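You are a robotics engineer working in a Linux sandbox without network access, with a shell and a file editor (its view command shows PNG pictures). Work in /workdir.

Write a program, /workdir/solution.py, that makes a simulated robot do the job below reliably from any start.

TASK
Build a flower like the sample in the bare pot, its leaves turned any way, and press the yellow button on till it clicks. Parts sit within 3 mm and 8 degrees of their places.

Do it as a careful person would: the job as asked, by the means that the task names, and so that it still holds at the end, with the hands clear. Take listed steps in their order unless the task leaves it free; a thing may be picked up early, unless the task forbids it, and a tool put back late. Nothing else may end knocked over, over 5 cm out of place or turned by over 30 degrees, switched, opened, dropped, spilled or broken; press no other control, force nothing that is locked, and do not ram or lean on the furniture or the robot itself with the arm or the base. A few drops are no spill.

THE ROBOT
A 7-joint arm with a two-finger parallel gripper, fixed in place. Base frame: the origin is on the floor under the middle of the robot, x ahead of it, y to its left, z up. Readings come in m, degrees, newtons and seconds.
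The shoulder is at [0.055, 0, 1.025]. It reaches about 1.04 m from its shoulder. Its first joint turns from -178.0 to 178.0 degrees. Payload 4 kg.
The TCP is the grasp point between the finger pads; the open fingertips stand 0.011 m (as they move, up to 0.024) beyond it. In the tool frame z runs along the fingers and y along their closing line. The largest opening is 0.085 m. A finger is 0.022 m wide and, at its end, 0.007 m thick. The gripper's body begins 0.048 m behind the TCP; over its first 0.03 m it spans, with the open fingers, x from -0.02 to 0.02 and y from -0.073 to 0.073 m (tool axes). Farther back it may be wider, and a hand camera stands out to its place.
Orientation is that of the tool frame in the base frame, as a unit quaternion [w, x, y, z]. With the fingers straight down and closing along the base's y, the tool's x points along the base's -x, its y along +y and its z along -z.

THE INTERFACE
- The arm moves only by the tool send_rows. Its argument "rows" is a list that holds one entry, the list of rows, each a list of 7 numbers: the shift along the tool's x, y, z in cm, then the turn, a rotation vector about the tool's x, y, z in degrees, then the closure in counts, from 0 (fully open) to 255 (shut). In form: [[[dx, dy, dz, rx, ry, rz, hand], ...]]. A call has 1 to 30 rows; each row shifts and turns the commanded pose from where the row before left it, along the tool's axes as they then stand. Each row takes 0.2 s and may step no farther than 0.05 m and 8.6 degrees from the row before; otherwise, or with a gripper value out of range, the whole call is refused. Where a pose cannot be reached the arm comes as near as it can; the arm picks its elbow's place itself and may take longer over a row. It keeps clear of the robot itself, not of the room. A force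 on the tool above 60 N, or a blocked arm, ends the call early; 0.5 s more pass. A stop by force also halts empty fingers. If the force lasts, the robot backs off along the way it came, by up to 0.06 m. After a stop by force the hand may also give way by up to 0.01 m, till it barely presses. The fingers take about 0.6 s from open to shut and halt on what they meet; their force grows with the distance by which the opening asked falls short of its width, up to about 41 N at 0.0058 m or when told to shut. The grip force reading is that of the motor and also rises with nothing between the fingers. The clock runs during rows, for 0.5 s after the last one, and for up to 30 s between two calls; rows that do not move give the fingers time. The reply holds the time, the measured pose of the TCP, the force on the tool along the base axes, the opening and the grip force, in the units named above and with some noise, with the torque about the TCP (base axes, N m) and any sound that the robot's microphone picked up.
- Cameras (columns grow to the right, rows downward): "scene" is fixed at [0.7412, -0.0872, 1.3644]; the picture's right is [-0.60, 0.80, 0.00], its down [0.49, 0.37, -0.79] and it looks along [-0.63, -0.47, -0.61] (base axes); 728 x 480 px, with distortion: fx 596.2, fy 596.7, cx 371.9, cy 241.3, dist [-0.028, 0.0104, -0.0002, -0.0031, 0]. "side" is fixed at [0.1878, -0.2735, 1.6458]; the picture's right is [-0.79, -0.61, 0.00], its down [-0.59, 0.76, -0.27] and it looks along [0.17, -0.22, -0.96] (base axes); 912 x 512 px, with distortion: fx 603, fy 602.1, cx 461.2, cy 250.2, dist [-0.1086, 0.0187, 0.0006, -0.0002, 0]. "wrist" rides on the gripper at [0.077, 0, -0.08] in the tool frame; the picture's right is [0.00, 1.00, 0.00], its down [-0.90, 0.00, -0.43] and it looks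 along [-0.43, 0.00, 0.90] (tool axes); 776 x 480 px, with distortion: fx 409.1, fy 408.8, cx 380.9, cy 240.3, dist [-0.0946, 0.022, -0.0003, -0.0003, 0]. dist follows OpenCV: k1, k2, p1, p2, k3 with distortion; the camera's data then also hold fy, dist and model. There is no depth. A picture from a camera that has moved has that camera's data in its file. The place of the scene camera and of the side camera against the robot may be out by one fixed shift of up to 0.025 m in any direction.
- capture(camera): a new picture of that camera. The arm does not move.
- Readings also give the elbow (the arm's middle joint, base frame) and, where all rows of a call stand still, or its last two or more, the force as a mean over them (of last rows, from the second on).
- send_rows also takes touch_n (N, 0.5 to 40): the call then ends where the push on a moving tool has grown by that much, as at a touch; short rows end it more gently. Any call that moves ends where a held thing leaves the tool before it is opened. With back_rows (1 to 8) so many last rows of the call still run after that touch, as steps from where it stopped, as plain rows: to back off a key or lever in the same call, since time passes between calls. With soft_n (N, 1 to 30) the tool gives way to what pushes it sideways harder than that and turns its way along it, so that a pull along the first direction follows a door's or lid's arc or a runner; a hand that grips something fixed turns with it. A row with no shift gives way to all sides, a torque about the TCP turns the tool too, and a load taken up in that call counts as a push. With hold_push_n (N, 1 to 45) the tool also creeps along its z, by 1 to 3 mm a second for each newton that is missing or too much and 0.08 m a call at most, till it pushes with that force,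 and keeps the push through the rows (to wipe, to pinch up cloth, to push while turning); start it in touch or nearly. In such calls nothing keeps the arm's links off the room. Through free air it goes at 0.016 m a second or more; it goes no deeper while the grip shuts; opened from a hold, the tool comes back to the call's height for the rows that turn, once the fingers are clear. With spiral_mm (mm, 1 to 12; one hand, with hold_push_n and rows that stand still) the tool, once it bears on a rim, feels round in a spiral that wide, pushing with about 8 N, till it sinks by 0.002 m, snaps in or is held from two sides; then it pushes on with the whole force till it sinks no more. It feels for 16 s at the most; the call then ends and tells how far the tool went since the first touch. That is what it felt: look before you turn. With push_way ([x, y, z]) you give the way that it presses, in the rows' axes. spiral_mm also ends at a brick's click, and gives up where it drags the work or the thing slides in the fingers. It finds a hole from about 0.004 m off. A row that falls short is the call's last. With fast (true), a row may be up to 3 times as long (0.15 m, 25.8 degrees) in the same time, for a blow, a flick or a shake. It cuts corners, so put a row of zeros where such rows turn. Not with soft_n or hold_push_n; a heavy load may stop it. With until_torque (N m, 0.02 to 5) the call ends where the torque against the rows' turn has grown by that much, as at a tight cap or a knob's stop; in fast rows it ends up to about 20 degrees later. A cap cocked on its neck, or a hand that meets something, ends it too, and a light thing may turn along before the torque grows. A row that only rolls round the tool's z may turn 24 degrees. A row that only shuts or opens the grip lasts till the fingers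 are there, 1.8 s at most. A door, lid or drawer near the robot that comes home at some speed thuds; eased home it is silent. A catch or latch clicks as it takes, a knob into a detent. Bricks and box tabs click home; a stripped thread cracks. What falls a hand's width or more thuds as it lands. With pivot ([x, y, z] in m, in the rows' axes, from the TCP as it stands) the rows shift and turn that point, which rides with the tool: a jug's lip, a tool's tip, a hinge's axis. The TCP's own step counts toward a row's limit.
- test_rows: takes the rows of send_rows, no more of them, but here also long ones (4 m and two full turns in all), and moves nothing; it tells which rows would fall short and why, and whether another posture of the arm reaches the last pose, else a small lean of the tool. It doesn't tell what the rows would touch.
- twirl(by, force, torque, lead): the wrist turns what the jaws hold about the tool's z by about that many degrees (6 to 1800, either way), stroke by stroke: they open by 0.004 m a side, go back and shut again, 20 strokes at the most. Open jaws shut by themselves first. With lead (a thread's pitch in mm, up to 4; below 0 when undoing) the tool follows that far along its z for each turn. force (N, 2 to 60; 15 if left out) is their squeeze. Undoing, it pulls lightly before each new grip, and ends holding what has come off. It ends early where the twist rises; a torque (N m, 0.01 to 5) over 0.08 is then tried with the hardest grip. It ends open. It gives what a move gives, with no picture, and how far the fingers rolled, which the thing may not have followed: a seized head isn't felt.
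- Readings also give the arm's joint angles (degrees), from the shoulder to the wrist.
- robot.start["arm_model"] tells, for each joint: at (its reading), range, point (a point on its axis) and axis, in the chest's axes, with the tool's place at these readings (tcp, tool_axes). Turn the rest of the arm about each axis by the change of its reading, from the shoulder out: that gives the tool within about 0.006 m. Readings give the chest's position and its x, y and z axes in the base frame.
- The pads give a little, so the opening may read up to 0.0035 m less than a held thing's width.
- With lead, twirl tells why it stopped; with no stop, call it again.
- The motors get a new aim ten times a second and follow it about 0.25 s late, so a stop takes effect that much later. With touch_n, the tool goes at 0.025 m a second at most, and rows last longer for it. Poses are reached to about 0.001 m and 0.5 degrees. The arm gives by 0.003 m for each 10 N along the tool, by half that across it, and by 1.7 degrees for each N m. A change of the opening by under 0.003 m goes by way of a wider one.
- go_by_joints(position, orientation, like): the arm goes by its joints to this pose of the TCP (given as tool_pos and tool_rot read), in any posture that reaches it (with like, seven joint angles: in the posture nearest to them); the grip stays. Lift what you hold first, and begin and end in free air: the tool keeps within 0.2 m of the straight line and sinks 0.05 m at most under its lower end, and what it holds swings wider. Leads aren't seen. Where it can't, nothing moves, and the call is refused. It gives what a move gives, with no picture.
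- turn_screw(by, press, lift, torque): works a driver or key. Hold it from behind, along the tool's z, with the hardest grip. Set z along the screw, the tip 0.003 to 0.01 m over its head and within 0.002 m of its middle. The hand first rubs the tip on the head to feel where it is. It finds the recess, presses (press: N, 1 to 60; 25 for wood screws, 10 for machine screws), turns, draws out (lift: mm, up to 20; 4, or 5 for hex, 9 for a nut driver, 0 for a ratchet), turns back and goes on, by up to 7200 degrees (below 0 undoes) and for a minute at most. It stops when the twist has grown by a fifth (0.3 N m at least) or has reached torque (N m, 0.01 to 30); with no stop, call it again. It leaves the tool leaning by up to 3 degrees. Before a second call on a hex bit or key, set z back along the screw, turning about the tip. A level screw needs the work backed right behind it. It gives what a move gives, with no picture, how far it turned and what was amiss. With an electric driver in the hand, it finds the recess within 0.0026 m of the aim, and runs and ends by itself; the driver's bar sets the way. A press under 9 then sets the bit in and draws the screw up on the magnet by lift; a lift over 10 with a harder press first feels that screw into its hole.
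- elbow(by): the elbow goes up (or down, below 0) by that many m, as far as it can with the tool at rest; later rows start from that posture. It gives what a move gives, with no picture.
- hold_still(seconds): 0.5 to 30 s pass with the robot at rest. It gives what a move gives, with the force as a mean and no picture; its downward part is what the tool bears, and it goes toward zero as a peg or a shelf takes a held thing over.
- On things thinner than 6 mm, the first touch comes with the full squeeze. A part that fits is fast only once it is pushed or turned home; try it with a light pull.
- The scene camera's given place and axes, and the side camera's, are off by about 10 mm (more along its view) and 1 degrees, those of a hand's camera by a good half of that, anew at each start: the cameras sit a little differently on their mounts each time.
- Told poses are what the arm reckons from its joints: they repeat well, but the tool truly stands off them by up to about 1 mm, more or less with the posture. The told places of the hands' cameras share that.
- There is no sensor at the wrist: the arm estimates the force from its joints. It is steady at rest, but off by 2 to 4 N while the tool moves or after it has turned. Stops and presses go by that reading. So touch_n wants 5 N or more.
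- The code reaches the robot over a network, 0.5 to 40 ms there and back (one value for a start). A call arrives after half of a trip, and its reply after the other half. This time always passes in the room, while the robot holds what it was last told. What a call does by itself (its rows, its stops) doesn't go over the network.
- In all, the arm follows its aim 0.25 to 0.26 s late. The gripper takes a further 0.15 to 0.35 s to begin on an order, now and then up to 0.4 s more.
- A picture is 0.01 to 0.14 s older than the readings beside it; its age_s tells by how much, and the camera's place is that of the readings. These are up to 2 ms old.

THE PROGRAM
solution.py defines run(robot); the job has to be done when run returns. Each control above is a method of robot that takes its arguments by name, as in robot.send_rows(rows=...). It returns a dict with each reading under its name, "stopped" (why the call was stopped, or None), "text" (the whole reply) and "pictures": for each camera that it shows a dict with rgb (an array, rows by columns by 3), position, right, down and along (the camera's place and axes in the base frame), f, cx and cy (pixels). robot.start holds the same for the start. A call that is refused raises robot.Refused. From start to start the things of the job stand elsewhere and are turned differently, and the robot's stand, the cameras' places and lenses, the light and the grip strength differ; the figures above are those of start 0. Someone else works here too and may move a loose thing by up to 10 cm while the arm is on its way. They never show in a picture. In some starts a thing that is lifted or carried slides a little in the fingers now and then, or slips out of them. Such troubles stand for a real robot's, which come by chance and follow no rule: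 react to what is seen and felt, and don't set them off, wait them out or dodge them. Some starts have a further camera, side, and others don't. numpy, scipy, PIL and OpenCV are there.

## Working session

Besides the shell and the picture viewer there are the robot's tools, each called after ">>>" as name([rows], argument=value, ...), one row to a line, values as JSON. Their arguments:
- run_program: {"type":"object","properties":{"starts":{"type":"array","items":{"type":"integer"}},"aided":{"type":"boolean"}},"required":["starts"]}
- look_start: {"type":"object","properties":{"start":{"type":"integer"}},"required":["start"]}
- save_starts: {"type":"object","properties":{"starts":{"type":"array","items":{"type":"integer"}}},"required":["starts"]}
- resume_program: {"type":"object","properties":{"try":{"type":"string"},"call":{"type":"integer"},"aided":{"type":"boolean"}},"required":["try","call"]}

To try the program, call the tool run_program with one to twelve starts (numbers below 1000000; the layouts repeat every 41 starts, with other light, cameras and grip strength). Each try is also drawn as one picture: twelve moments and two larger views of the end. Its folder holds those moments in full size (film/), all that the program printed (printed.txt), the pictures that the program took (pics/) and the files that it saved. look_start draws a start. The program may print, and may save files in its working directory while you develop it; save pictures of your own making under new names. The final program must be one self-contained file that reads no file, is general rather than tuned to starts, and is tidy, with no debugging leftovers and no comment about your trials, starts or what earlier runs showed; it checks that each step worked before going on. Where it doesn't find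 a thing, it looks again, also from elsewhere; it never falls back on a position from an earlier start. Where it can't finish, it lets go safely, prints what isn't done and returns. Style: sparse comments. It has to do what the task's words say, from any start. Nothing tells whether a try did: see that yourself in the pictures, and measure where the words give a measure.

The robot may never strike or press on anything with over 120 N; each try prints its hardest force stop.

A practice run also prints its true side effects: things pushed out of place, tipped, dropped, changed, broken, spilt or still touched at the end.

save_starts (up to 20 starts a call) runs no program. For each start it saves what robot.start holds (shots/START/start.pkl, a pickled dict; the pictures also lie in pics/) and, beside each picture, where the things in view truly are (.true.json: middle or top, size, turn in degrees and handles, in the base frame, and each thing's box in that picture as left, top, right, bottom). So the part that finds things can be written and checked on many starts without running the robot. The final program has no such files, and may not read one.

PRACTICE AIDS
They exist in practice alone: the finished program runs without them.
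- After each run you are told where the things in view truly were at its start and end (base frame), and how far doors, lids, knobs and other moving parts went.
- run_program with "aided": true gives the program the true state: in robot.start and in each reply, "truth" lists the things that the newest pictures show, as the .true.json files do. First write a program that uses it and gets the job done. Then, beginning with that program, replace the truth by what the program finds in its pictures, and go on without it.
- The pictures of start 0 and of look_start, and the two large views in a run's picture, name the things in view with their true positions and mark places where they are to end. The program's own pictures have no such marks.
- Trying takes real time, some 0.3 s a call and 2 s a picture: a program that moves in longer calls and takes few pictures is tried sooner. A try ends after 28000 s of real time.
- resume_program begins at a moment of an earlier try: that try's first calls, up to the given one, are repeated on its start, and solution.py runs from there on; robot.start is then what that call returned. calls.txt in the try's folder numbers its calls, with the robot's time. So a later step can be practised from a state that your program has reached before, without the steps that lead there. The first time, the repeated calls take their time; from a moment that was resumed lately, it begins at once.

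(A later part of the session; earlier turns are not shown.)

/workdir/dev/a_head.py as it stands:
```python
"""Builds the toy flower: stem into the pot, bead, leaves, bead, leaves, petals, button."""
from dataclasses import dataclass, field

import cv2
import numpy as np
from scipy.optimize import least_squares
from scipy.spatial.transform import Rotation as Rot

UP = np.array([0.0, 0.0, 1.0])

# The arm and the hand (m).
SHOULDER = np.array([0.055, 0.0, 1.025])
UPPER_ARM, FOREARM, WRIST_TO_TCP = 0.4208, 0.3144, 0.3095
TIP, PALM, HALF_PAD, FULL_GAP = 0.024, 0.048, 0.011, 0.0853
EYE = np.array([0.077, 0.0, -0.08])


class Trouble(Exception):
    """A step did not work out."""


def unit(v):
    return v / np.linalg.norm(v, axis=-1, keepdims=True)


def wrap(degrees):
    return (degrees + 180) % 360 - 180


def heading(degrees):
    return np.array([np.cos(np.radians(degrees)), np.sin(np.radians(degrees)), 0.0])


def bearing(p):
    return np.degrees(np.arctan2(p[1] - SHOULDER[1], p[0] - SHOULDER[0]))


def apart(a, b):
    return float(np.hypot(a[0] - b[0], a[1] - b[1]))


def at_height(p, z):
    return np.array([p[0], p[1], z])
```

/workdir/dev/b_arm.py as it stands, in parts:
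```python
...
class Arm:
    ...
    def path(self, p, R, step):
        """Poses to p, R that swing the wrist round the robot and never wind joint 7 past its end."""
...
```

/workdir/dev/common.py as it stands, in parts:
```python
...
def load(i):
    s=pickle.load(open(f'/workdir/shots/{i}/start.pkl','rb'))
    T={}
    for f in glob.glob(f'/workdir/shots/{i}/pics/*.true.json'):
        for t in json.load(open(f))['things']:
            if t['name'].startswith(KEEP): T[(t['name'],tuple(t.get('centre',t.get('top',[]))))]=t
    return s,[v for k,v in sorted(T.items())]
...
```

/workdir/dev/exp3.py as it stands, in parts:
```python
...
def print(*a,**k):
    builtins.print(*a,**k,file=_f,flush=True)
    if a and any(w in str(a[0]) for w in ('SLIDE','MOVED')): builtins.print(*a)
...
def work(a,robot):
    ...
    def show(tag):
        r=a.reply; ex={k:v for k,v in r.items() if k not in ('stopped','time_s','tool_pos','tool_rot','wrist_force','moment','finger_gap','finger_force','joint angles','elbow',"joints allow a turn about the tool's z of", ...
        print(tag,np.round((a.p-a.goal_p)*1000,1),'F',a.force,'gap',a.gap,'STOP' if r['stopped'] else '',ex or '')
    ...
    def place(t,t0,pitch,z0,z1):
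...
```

View /workdir/view/a.png

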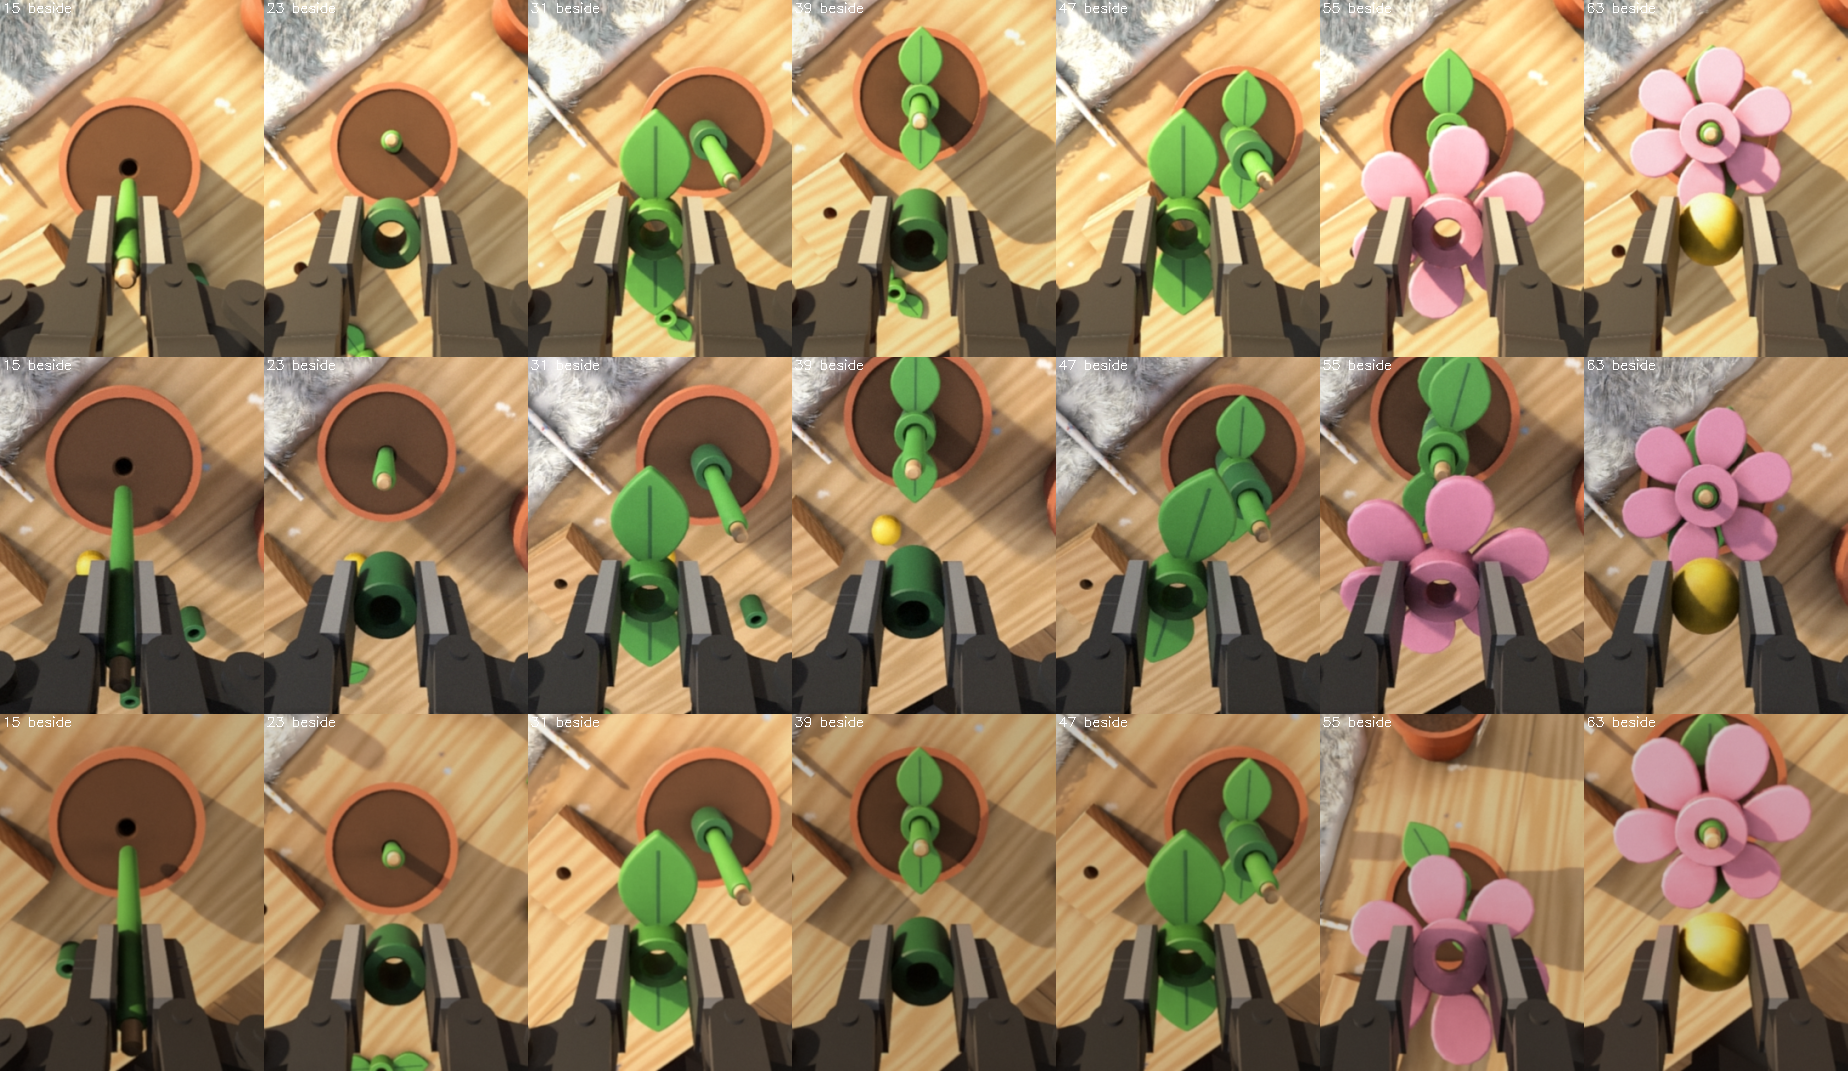

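```bash
cd /workdir; cat > dev/c_view.py <<'E'

class View:
    """A picture with its camera; mount (a shift and a turn in the camera's axes) corrects the told place."""

    def __init__(self, picture, mount=np.zeros(6)):
        self.told = np.array(picture["position"]), np.array([picture[k] for k in ("right", "down", "along")])
        self.focus = np.array([picture["f"], picture.get("fy", picture["f"])])
        self.middle = np.array([picture["cx"], picture["cy"]])
        self.dist = np.array(picture.get("dist", np.zeros(5)), float)
        self.rgb = cv2.GaussianBlur(picture["rgb"].astype(np.float32), (0, 0), 0.7)
        self.size = np.array(self.rgb.shape[1::-1])
        self.remount(mount)

    def remount(self, mount):
        eye, axes = self.told
        self.eye = eye + mount[:3] @ axes
        self.axes = Rot.from_rotvec(mount[3:]).as_matrix().T @ axes

    def project(self, points):
        q = (points - self.eye) @ self.axes.T
        depth = np.maximum(q[..., 2], 1e-3)
        x, y = np.clip(q[..., 0] / depth, -1.6, 1.6), np.clip(q[..., 1] / depth, -1.6, 1.6)
        k1, k2, p1, p2, k3 = self.dist
        r2 = x * x + y * y
        scale = 1 + r2 * (k1 + r2 * (k2 + r2 * k3))
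        return np.stack([x * scale + 2 * p1 * x * y + p2 * (r2 + 2 * x * x),
                         y * scale + 2 * p2 * x * y + p1 * (r2 + 2 * y * y)], -1) * self.focus + self.middle

    def on_plane(self, pixels, z):
        flat = ((np.asarray(pixels, float) - self.middle) / self.focus).reshape(-1, 1, 2)
        rays = np.c_[cv2.undistortPoints(flat, np.eye(3), self.dist)[:, 0], np.ones(len(flat))] @ self.axes
        return (self.eye + rays * (z - self.eye[2]) / np.minimum(rays[:, 2:], -1e-3)).reshape(np.shape(pixels)[:-1] + (3,))

    def within(self, pixels, margin=3):
        return np.all((pixels > margin) & (pixels < self.size - margin), -1)

    def sample(self, image, pixels):
        flat = pixels.reshape(-1, 2)
        grid = np.resize(flat, (len(flat) // 1000 + 1, 1000, 2)).astype(np.float32)
        values = cv2.remap(image, grid, None, cv2.INTER_LINEAR, borderMode=cv2.BORDER_REPLICATE)
        return values.reshape((-1,) + image.shape[2:])[:len(flat)].reshape(pixels.shape[:-1] + image.shape[2:])

    def normals(self, points, tangents):
        along = unit(self.project(points + 1e-4 * tangents) - self.project(points) + 1e-9)
        return along[..., ::-1] * [1, -1]

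    def contrast(self, pixels, normals, reach=1.3):
        """From 0 to 1: how clearly an edge runs through each pixel, across its normal."""
        a, b = (self.sample(self.rgb, pixels + side * reach * normals) for side in (1, -1))
        step = np.linalg.norm(a - b, axis=-1) / ((a + b).mean(-1) / 2 + 25)
        return step / (step + 0.18) * self.within(pixels)

    def snap(self, pixels, normals, reach):
        """The nearest clear edge along each normal, and its weight."""
        offsets = np.arange(-reach - 1.5, reach + 1.6, 0.5)
        profile = self.sample(self.rgb, pixels[:, None] + offsets[:, None] * normals[:, None])
        step = np.linalg.norm(profile[:, 4:] - profile[:, :-4], axis=-1) / (profile.mean((1, 2))[:, None] + 25)
        left, peak, right = step[:, :-2], step[:, 1:-1], step[:, 2:]
        offsets = offsets[3:-3]
        merit = np.where((peak >= left) & (peak > right), peak / (peak + 0.18), 0) * np.exp(-0.5 * (offsets / reach) ** 2)
        k = np.arange(len(pixels)), merit.argmax(1)
        shift = offsets[k[1]] + 0.25 * (right[k] - left[k]) / np.maximum(2 * peak[k] - left[k] - right[k], 1e-6) * (merit[k] > 0)
        weight = np.clip((peak[k] - 0.03) / 0.15, 0, 1) * (merit[k] > 0) * self.within(pixels, reach + 3)
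        return pixels + shift[:, None] * normals, weight


def across(axis, towards):
    """Two unit vectors square to the axis, the first one pointing as near as it can to towards."""
    u = unit(towards - (towards @ axis) * axis + 1e-7 * np.cross(axis, [0.3, 0.5, 0.8]))
    return u, np.cross(axis, u)


def arc(centre, u, v, radius, n, half=180.0):
    """Points and tangents of a circle, half degrees to either side of u."""
    t = np.radians(half) * ((np.arange(n) + 0.5) * 2 / n - 1)[:, None]
    return np.hstack([centre + radius * (np.cos(t) * u + np.sin(t) * v), np.cos(t) * v - np.sin(t) * u])


def line(a, b, n):
    return np.hstack([a + np.linspace(0, 1, n)[:, None] * (b - a), np.tile(unit(b - a), (n, 1))])


def settle_edges(views, edges_of, u, reaches=(4, 3, 2, 1.5)):
    """Fits u (in units of its prior spread) so that edges_of(u), one array a view, lie on the pictures' edges."""
    def pixels(u):
        return np.vstack([view.project(edges[:, :3]) for view, edges in zip(views, edges_of(u))])

    for reach in reaches:
        normals, targets, weights = [], [], []
        for view, edges in zip(views, edges_of(u)):
            normals.append(view.normals(edges[:, :3], edges[:, 3:]))
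            target, weight = view.snap(view.project(edges[:, :3]), normals[-1], reach)
            targets.append(target)
            weights.append(weight)
        normals, targets, weights = np.vstack(normals), np.vstack(targets), np.concatenate(weights)
        here = pixels(u)
        miss = ((targets - here) * normals).sum(1)
        slope = np.stack([((pixels(u + 0.01 * e) - here) * normals).sum(1) / 0.01 for e in np.eye(len(u))], 1)
        change = np.zeros(len(u))
        for _ in range(5):
            w = 0.5 * weights / (1 + ((miss - slope @ change) / (0.35 * reach)) ** 2)
            change = np.linalg.solve(slope.T * w @ slope + np.eye(len(u)), slope.T * w @ miss - u)
        u = u + change
    return u, weights * (np.abs(miss - slope @ change) < 1.0)

E
cat > dev/t_cal.py <<'E'
import sys,pickle,glob
exec(open('dev/a_head.py').read()+open('dev/b_arm.py').read()+open('dev/c_view.py').read())
def pot_edges(c,ro=.044,ri=.0395):
    u,v=np.eye(3)[:2]
    return np.vstack([arc(c,u,v,ro,48),arc(c,u,v,ri,48),arc(c-.0015*UP,u,v,.0052,24)])
def search(view,edges,shifts):
    px=view.project(edges[None,:,:3]+shifts[:,None]); n=view.normals(edges[:,:3],edges[:,3:])
    return shifts[view.contrast(px,n[None],2).mean(1).argmax()]
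def calib(L):
    V=[View(r['pictures']['wrist']) for t,r,s in L if t=='cal']
    c0=np.array([t for t in L[4][1]['truth'] if t['name']=='flower pot'][0]['centre']); c0[2]=.816
    g=np.arange(-.014,.0141,.001); sh=np.array([(x,y,0) for x in g for y in g]); M=[];RR=[]
    for v in V:
        c=c0+search(v,pot_edges(c0),sh)
        u,q=settle_edges([v],lambda u:[pot_edges(c+u[:3]*.01,.044,.0395+u[3]*.001)],np.zeros(4),(5,4,3,2,1.5))
        M.append(v.axes@(c+u[:3]*.01-v.eye)); RR.append((.0395+u[3]*.001,q.mean()))
    def res(x):
        out=[x[:3]/.006,x[3:6]/.01,[x[9]/.02]]
        for v,m in zip(V,M):
            v.remount(x[:6]); q=v.axes@(x[6:9]-v.eye); m=m*(1+x[9]); d=unit(m); e=q-m
            out+=[(e-(e@d)*d)/.0002,[(e@d)/.0006]]
        return np.concatenate(out)
    s=least_squares(res,np.r_[np.zeros(6),c0,0],x_scale=.001)
    return s.x,c0,np.sqrt(np.mean(s.fun[7:]**2)),np.mean(RR,0)
if __name__=='__main__':
  for f in sorted(glob.glob('runs/01[123]*/log.pkl')):
    L=pickle.load(open(f,'rb')); x,c0,rms,rr=calib(L)
    print(f[5:17],np.round(x[:3]*1e3,1),np.round(np.degrees(x[3:6]),2),'pot',np.round((x[6:9]-c0)*1e3,1),'scale %.4f rms %.2f'%(x[9],rms),np.round(rr,4))
E
python3 dev/t_cal.py
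```

```text
011_start8/l [ 4.3 -2.2 -5.2] [ 0.36 -0.16 -0.04] pot [-0.2  0.1  2.3] scale -0.0183 rms 0.56 [0.0437 0.9039]
012_start10/ [ 3.7  0.6 -0.5] [-0.07 -0.28  0.04] pot [-0.   0.2  2.3] scale -0.0113 rms 0.52 [0.0429 0.7789]
012_start17/ [-1.7 -6.7 63. ] [ 0.06 -0.55  0.08] pot [-0.3 -1.   0.3] scale -0.2594 rms 7.31 [0.0428 0.8451]
012_start19/ [-5.1 -4.3 67.1] [-0.24 -0.3   0.18] pot [ 1.1 -0.1  0.1] scale -0.2616 rms 7.72 [0.0425 0.8335]
012_start3/l [ 1.3 -4.7 78.9] [ 0.36 -0.5   0.06] pot [-0.7  0.2  1.2] scale -0.2879 rms 6.16 [0.0398 0.7238]
012_start5/l [ -2.6  -6.4 108.8] [-0.37 -0.05  0.19] pot [-1.4 -0.1  0.6] scale -0.4086 rms 6.50 [0.0415 0.8582]
012_start9/l [ 2.9 -1.9 60.5] [-0.45 -0.07  0.38] pot [-0.4 -0.5  0.3] scale -0.2456 rms 7.24 [0.043  0.9182]
013_start3/l [ 0.1 -5.8 78.2] [ 0.09 -0.11 -0.04] pot [-0.5  0.2  0.9] scale -0.2843 rms 6.14 [0.0399 0.7193]
013_start46/ [ 0.3  2.2 58.4] [ 0.19 -0.95  0.21] pot [-0.6 -0.6  0.6] scale -0.2027 rms 5.71 [0.0395 0.7259]
013_start51/ [ -4.5 -11.4 112.3] [-0.48 -0.33 -0.05] pot [ 0.5  0.  -0.5] scale -0.4253 rms 6.58 [0.0415 0.8665]
013_start58/ [ 3.9 -6.8 61.6] [-0.25 -0.35  0.02] pot [-0.9 -0.   1.1] scale -0.2580 rms 7.21 [0.0429 0.8999]
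013_start60/ [ 2.8 -7.  28.9] [-0.08 -0.46  0.01] pot [-0.5 -0.3  0.9] scale -0.1411 rms 5.42 [0.043  0.8541]
013_start9/l [ 2.3 -1.9 61.2] [-0.46  0.12  0.19] pot [-0.4 -0.5  0.7] scale -0.2496 rms 7.19 [0.043  0.9112]
```

```bash
cd /workdir; python3 - <<'E'
import sys; sys.path.insert(0,'dev')
from t_cal import *
L=pickle.load(open('runs/013_start58/log.pkl','rb'))
V=[View(r['pictures']['wrist']) for t,r,s in L if t=='cal']
c0=np.array([.469,-.377,.816]); g=np.arange(-.06,.06,.0004); X=np.stack(np.meshgrid(g,g),-1); X=np.dstack([X,0*X[...,0]])+c0
T=[]
for v in V:
    im=v.sample(v.rgb,v.project(X)).astype(np.uint8); T.append(im)
    d=cv2.GaussianBlur(im.sum(2).astype(np.float32),(0,0),3)[110:190,110:190]; y,x=np.unravel_index(d.argmin(),d.shape)
    if len(T)==1:
        c=X[110+y,110+x]; t=np.linspace(0,6.28,60)
        for r in np.arange(.037,.049,.001): print(round(r,3),np.median(v.sample(v.rgb,v.project(c+r*np.c_[np.cos(t),np.sin(t),0*t])),0).round(),end='; ')
cv2.imwrite('view/a.png',np.hstack(T)[...,::-1])
E
```

```text
0.037 [97. 67. 49.]; 0.038 [95. 66. 49.]; 0.039 [95. 65. 48.]; 0.04 [95. 65. 47.]; 0.041 [99. 64. 46.]; 0.042 [157.  92.  66.]; 0.043 [200. 115.  80.]; 0.044 [203. 115.  80.]; 0.045 [201. 116.  80.]; 0.046 [199. 116.  80.]; 0.047 [187. 115.  79.]; 0.048 [172. 114.  79.]; 0.049 [167. 117.  81.]; 
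```

View /workdir/view/a.png

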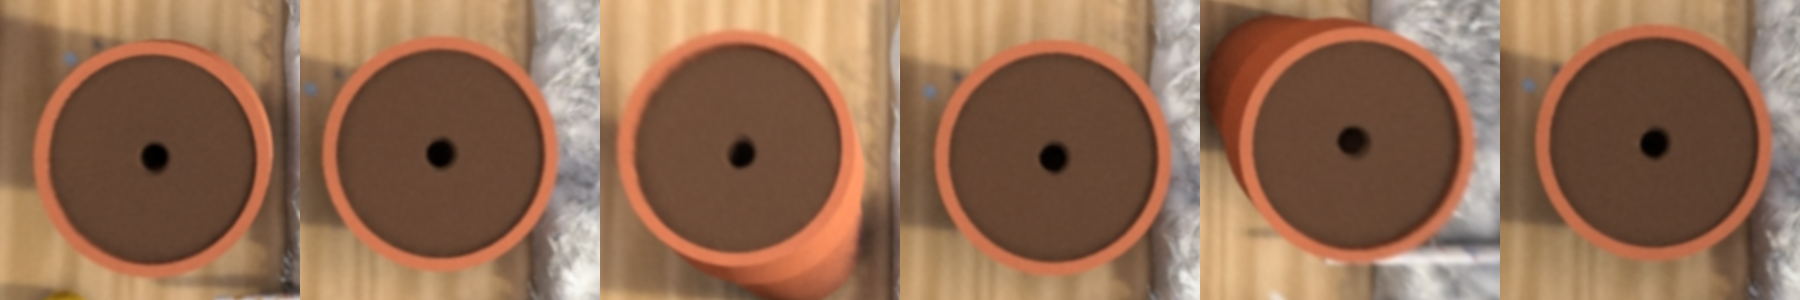

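```bash
cd /workdir; cat > dev/t_cal.py <<'E'
import sys,pickle,glob
exec(open('dev/a_head.py').read()+open('dev/b_arm.py').read()+open('dev/c_view.py').read())
def pot_edges(c,ro=.0465,ri=.0415,dz=.002,rh=.0052):
    u,v=np.eye(3)[:2]
    return np.vstack([arc(c+dz*UP,u,v,ro,48),arc(c+dz*UP,u,v,ri,48),arc(c-.0015*UP,u,v,rh,32)])
def search(view,edges,shifts):
    px=view.project(edges[None,:,:3]+shifts[:,None]); n=view.normals(edges[:,:3],edges[:,3:])
    return shifts[view.contrast(px,n[None],2).mean(1).argmax()]
def calib(L):
    V=[View(r['pictures']['wrist']) for t,r,s in L if t=='cal']
    c0=np.array([t for t in L[4][1]['truth'] if t['name']=='flower pot'][0]['centre']); c0[2]=.816
    g=np.arange(-.014,.0141,.001); sh=np.array([(x,y,0) for x in g for y in g]); M=[];RR=[]
    for v in V:
        c=c0+search(v,pot_edges(c0),sh)
        u,q=settle_edges([v],lambda u:[pot_edges(c+u[:3]*.01)],np.zeros(3),(5,4,3,2,1.5))
        M.append(v.axes@(c+u[:3]*.01-v.eye))
    def res(x):
        out=[x[:3]/.006,x[3:6]/.01,[x[9]/.02]]
        for v,m in zip(V,M):
            v.remount(x[:6]); q=v.axes@(x[6:9]-v.eye); m=m*(1+x[9]); d=unit(m); e=q-m
            out+=[(e-(e@d)*d)/.0002,[(e@d)/.0006]]
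        return np.concatenate(out)
    s=least_squares(res,np.r_[np.zeros(6),c0,0],x_scale=.001); x=s.x
    S=np.r_[[.006]*3,[.01]*3,[.005]*3,.001,.001,.002,.0005,[.0002]*18]
    def E(u):
        d=u*S
        for v in V: v.remount(x[:6]+d[:6])
        return [pot_edges(x[6:9]+d[6:9]+d[13+3*k:16+3*k],.0465+d[9],.0415+d[10],.002+d[11],.0052+d[12]) for k in range(len(V))]
    u,q=settle_edges(V,E,np.zeros(len(S)),(3,2,1.5,1.5)); d=u*S
    return x[:9]+d[:9],c0,np.sqrt(np.mean(s.fun[7:]**2)),np.r_[.0465+d[9],.0415+d[10],.002+d[11],.0052+d[12],d[13:].std()]*1e3,q.mean()
if __name__=='__main__':
  MM={}
  for f in sorted(glob.glob('runs/01[123]*/log.pkl')):
    L=pickle.load(open(f,'rb')); x,c0,rms,rr,q=calib(L); MM[f.split('/')[1]]=x
    print(f[5:17],np.round(x[:3]*1e3,1),np.round(np.degrees(x[3:6]),2),'pot',np.round((x[6:9]-c0)*1e3,1),'rms %.2f'%(rms),np.round(rr,2),round(q,2))
  pickle.dump(MM,open('dev/mounts.pkl','wb'))
E
python3 dev/t_cal.py
```

```text
011_start8/l [ 3.3 -3.8  3.7] [ 0.16  0.03 -0.  ] pot [-0.2  0.1  0.4] rms 0.63 [46.74 41.59  2.02  5.48  0.1 ] 0.96
012_start10/ [ 3.1 -1.2 10.5] [-0.27 -0.18  0.25] pot [-0.1  0.2  0.6] rms 0.49 [46.83 41.58  1.95  5.33  0.07] 0.86
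012_start17/ [-3.6 -3.7  0.6] [-0.42 -0.21  0.12] pot [-0.3 -0.9 -0.1] rms 0.51 [4.677e+01 4.150e+01 1.970e+00 5.350e+00 4.000e-02] 0.9
012_start19/ [-6.5  3.4  3. ] [ 0.07 -0.36  0.33] pot [ 1.4 -0.3 -0.4] rms 0.54 [46.63 41.51  2.11  5.51  0.07] 0.95
012_start3/l [ 1.8 -0.2 -4.2] [-0.41 -0.48 -0.  ] pot [-0.5  0.5  0.2] rms 0.57 [46.64 41.44  1.89  5.26  0.06] 0.84
012_start5/l [-1.5  4.9  0.4] [-0.47 -0.66 -0.07] pot [-1.9 -0.2  0.4] rms 0.56 [46.56 41.45  2.    5.53  0.08] 0.94
012_start9/l [1.9 4.1 2.7] [-0.51  0.35  0.09] pot [-0.2 -0.4 -0.5] rms 0.73 [46.71 41.55  1.97  5.47  0.09] 0.95
013_start3/l [ 1.6 -0.2 -4.2] [-0.41 -0.45 -0.05] pot [-0.5  0.5  0.1] rms 0.53 [46.66 41.44  1.92  5.27  0.05] 0.84
013_start46/ [-2.2  9.5 -4.8] [ 0.11 -0.4  -0.05] pot [-0.3 -0.4  0.1] rms 0.41 [46.52 41.4   2.02  5.47  0.06] 0.91
013_start51/ [-7.3  1.9 -2.1] [ 0.34 -0.39  0.02] pot [ 0.4  0.1 -0.4] rms 0.35 [4.650e+01 4.142e+01 2.070e+00 5.530e+00 2.000e-02] 0.96
013_start58/ [ 3.3 -2.4  1.2] [-0.39  0.06 -0.05] pot [-0.8  0.1  0.1] rms 0.57 [46.58 41.36  1.93  5.36  0.07] 0.94
013_start60/ [ 0.3 -2.9  1.4] [0.35 0.11 0.38] pot [-0.1 -0.   0.9] rms 0.45 [46.56 41.3   1.83  5.33  0.05] 0.88
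013_start9/l [1.6 4.2 2.7] [-0.49  0.42 -0.07] pot [-0.2 -0.3 -0.4] rms 0.76 [46.71 41.55  2.    5.46  0.1 ] 0.95
```

```bash
cd /workdir; ls; ls dev runs; cat dev/a_head.py dev/b_arm.py
```

```text
dev
pics
runs
shots
solution.py
start0
view
dev:
a_head.py
b_arm.py
c_view.py
common.py
exp2.py
exp3.py
m1.py
m2.py
mont.py
motion.py
mounts.pkl
show.py
t_cal.py

runs:
002_start1
005_start9
006_start9
007_start6
008_start6
009_start6
010_start3
010_start6
011_start8
012_start10
012_start17
012_start19
012_start3
012_start5
012_start9
013_start3
013_start46
013_start51
013_start58
013_start60
013_start9
"""Builds the toy flower: stem into the pot, bead, leaves, bead, leaves, petals, button."""
from dataclasses import dataclass, field

import cv2
import numpy as np
from scipy.optimize import least_squares
from scipy.spatial.transform import Rotation as Rot

UP = np.array([0.0, 0.0, 1.0])

# The arm and the hand (m).
SHOULDER = np.array([0.055, 0.0, 1.025])
UPPER_ARM, FOREARM, WRIST_TO_TCP = 0.4208, 0.3144, 0.3095
TIP, PALM, HALF_PAD, FULL_GAP = 0.024, 0.048, 0.011, 0.0853
EYE = np.array([0.077, 0.0, -0.08])


class Trouble(Exception):
    """A step did not work out."""


def unit(v):
    return v / np.linalg.norm(v, axis=-1, keepdims=True)


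def wrap(degrees):
    return (degrees + 180) % 360 - 180


def heading(degrees):
    return np.array([np.cos(np.radians(degrees)), np.sin(np.radians(degrees)), 0.0])


def bearing(p):
    return np.degrees(np.arctan2(p[1] - SHOULDER[1], p[0] - SHOULDER[0]))


def apart(a, b):
    return float(np.hypot(a[0] - b[0], a[1] - b[1]))


def at_height(p, z):
    return np.array([p[0], p[1], z])


def orient(yaw, pitch=0.0, roll=0.0):
    """Fingers down, the hand's camera towards yaw, the fingertips swung under it by pitch."""
    return Rot.from_euler("ZYX", [yaw, -pitch, 180 + roll], degrees=True)


def angles(R):
    yaw, pitch, roll = R.as_euler("ZYX", degrees=True)
    return np.array([yaw, -pitch, wrap(roll - 180)])


def strain(p, R):
    """Below 1 where the arm reaches the pose with its elbow up; the less, the easier."""
    w = p - R.apply([0, 0, WRIST_TO_TCP]) - SHOULDER
    d = np.linalg.norm(w)
    if not 0.27 < d < UPPER_ARM + FOREARM:
        return 2.0
    slope = np.arcsin(w[2] / d) - np.arccos((d * d + FOREARM**2 - UPPER_ARM**2) / (2 * d * FOREARM))
    forearm = R.inv().apply(np.cos(slope) * unit(w * [1, 1, 0]) + np.sin(slope) * UP)
    bend = np.degrees(np.arccos(forearm[2]))
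    twist = max(abs(np.degrees(np.arctan2(forearm[1], forearm[0]))), abs(wrap(angles(R)[0] - bearing(w + SHOULDER))))
    return max((d - 0.62) / 0.1, (bend - 82) / 30, (34 - bend) / 22, twist / 150)


def hand_outline(gap):
    """Points on the underside of the fingers, the knuckles, the body and the cameras."""
    g = gap / 2
    slabs = [(-0.011, 0.011, g + 0.008, TIP), (-0.011, 0.011, g + 0.016, 0.017), (-0.014, 0.014, g + 0.018, 0.0),
             (-0.02, 0.02, g + 0.04, -0.018), (-0.02, 0.02, max(0.073, g + 0.04), -0.045),
             (-0.058, 0.105, 0.023, -0.087), (-0.058, 0.105, 0.04, -0.12), (-0.042, 0.082, 0.047, -0.145),
             (-0.042, 0.082, 0.047, -0.175), (-0.045, 0.045, 0.045, -0.21)]
    return np.array([(x, y, z) for x0, x1, w, z in slabs
                     for x in np.linspace(x0, x1, int((x1 - x0) / 0.008) + 2)
                     for y in np.linspace(-w, w, int(w / 0.004) + 2)])


def clearance(points, columns):
    """The least distance from the points to upright columns (x, y, radius, top)."""
    if not len(columns):
        return 1.0
    x, y, radius, top = np.array(columns).T[:, :, None]
    return float(np.maximum(np.hypot(points[:, 0] - x, points[:, 1] - y) - radius, points[:, 2] - top).min())


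class Arm:
    """Moves the tool to poses in the base frame and keeps track of the commanded pose."""

    def __init__(self, robot):
        self.robot, self.closure, self.heard = robot, 0, ""
        self.note(robot.start)
        if self.gap < FULL_GAP - 0.004:
            self.closure = 255
        self.resync()

    def note(self, reply):
        w, x, y, z = reply["tool_rot"]
        self.reply, self.p, self.R = reply, np.array(reply["tool_pos"]), Rot.from_quat([x, y, z, w])
        self.gap = reply["finger_gap"]
        self.force = np.array(reply.get("mean force", reply["wrist_force"]))
        self.heard += reply["text"].lower()

    def resync(self):
        self.aim_p, self.aim_R = self.p, self.R
        self.goal_p, self.goal_R = self.p, self.R

    def path(self, p, R, step):
        """Poses to p, R that swing the wrist round the robot and never wind joint 7 past its end."""
        def state(q, Q, twist):
            w = q - Q.apply([0, 0, WRIST_TO_TCP])
            yaw, pitch, roll = angles(Q)
            return np.array([apart(w, SHOULDER), bearing(w), w[2], twist + wrap(yaw - bearing(w) - twist), pitch, roll])

        a = state(self.aim_p, self.aim_R, np.clip(self.reply["joint angles"][6], -60, 60))
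        b = state(p, R, 0.0)
        b[1] = a[1] + wrap(b[1] - a[1])
        n = 1
        while True:
            s = a + np.linspace(0, 1, n + 1)[:, None] * (b - a)
            Rs = Rot.from_euler("ZYX", np.c_[s[:, 1] + s[:, 3], -s[:, 4], 180 + s[:, 5]], degrees=True)
            swing = np.radians(s[:, 1])
            ps = np.c_[SHOULDER[0] + s[:, 0] * np.cos(swing), SHOULDER[1] + s[:, 0] * np.sin(swing), s[:, 2]]
            ps += Rs.apply([0, 0, WRIST_TO_TCP])
            excess = max(np.linalg.norm(np.diff(ps, axis=0), axis=1).max() / step,
                         np.degrees((Rs[:-1].inv() * Rs[1:]).magnitude()).max() / 8.2)
            if excess <= 1:
                return ps, Rs
            n = max(n + 1, int(n * excess))

    def go(self, p, R=None, step=0.045, rest=0, touch=None):
        """Returns whether the tool got there, and was not stopped on the way."""
        p, R = np.array(p, float), self.goal_R if R is None else R
        self.goal_p, self.goal_R = p, R
        ps, Rs = self.path(p, R, step)
        back = Rs[:-1].inv()
        rows = np.c_[100 * back.apply(np.diff(ps, axis=0)), (back * Rs[1:]).as_rotvec(degrees=True)].tolist()
        rows = [row + [self.closure] for row in rows + [[0.0] * 6] * rest]
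        options = {"touch_n": touch} if touch else {}
        for k in range(0, len(rows), 30):
            self.note(self.robot.send_rows(rows=[rows[k:k + 30]], **options))
            if "out of reach" in self.reply["text"]:
                self.resync()
                raise Trouble("a pose was out of reach")
            if self.reply["stopped"]:
                line = p - ps[0]
                along = ps[0] + line * np.clip((self.p - ps[0]) @ line / (line @ line + 1e-12), 0, 1)
                self.aim_p = along if np.linalg.norm(along - self.p) < 0.002 else self.p
                self.aim_R = self.R
                return False
        # In free air the readings slowly pull the reckoned command back to the truth.
        gain = 0.0 if touch else 0.3 if np.linalg.norm(self.p - p) < 0.002 else 0.8
        self.aim_p = p + gain * (self.p - p)
        self.aim_R = Rot.from_rotvec(gain * (self.R * R.inv()).as_rotvec()) * R
        return True

    def to_height(self, z, **options):
        return self.go(at_height(self.goal_p, z), **options)

    def set_gap(self, gap):
        """Takes effect with the next move."""
        self.closure = int(round(np.clip(255 * (1 - gap / FULL_GAP), 0, 255)))

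    def grip(self, gap):
        self.set_gap(gap)
        self.note(self.robot.send_rows(rows=[[[0.0] * 6 + [self.closure]]]))
```

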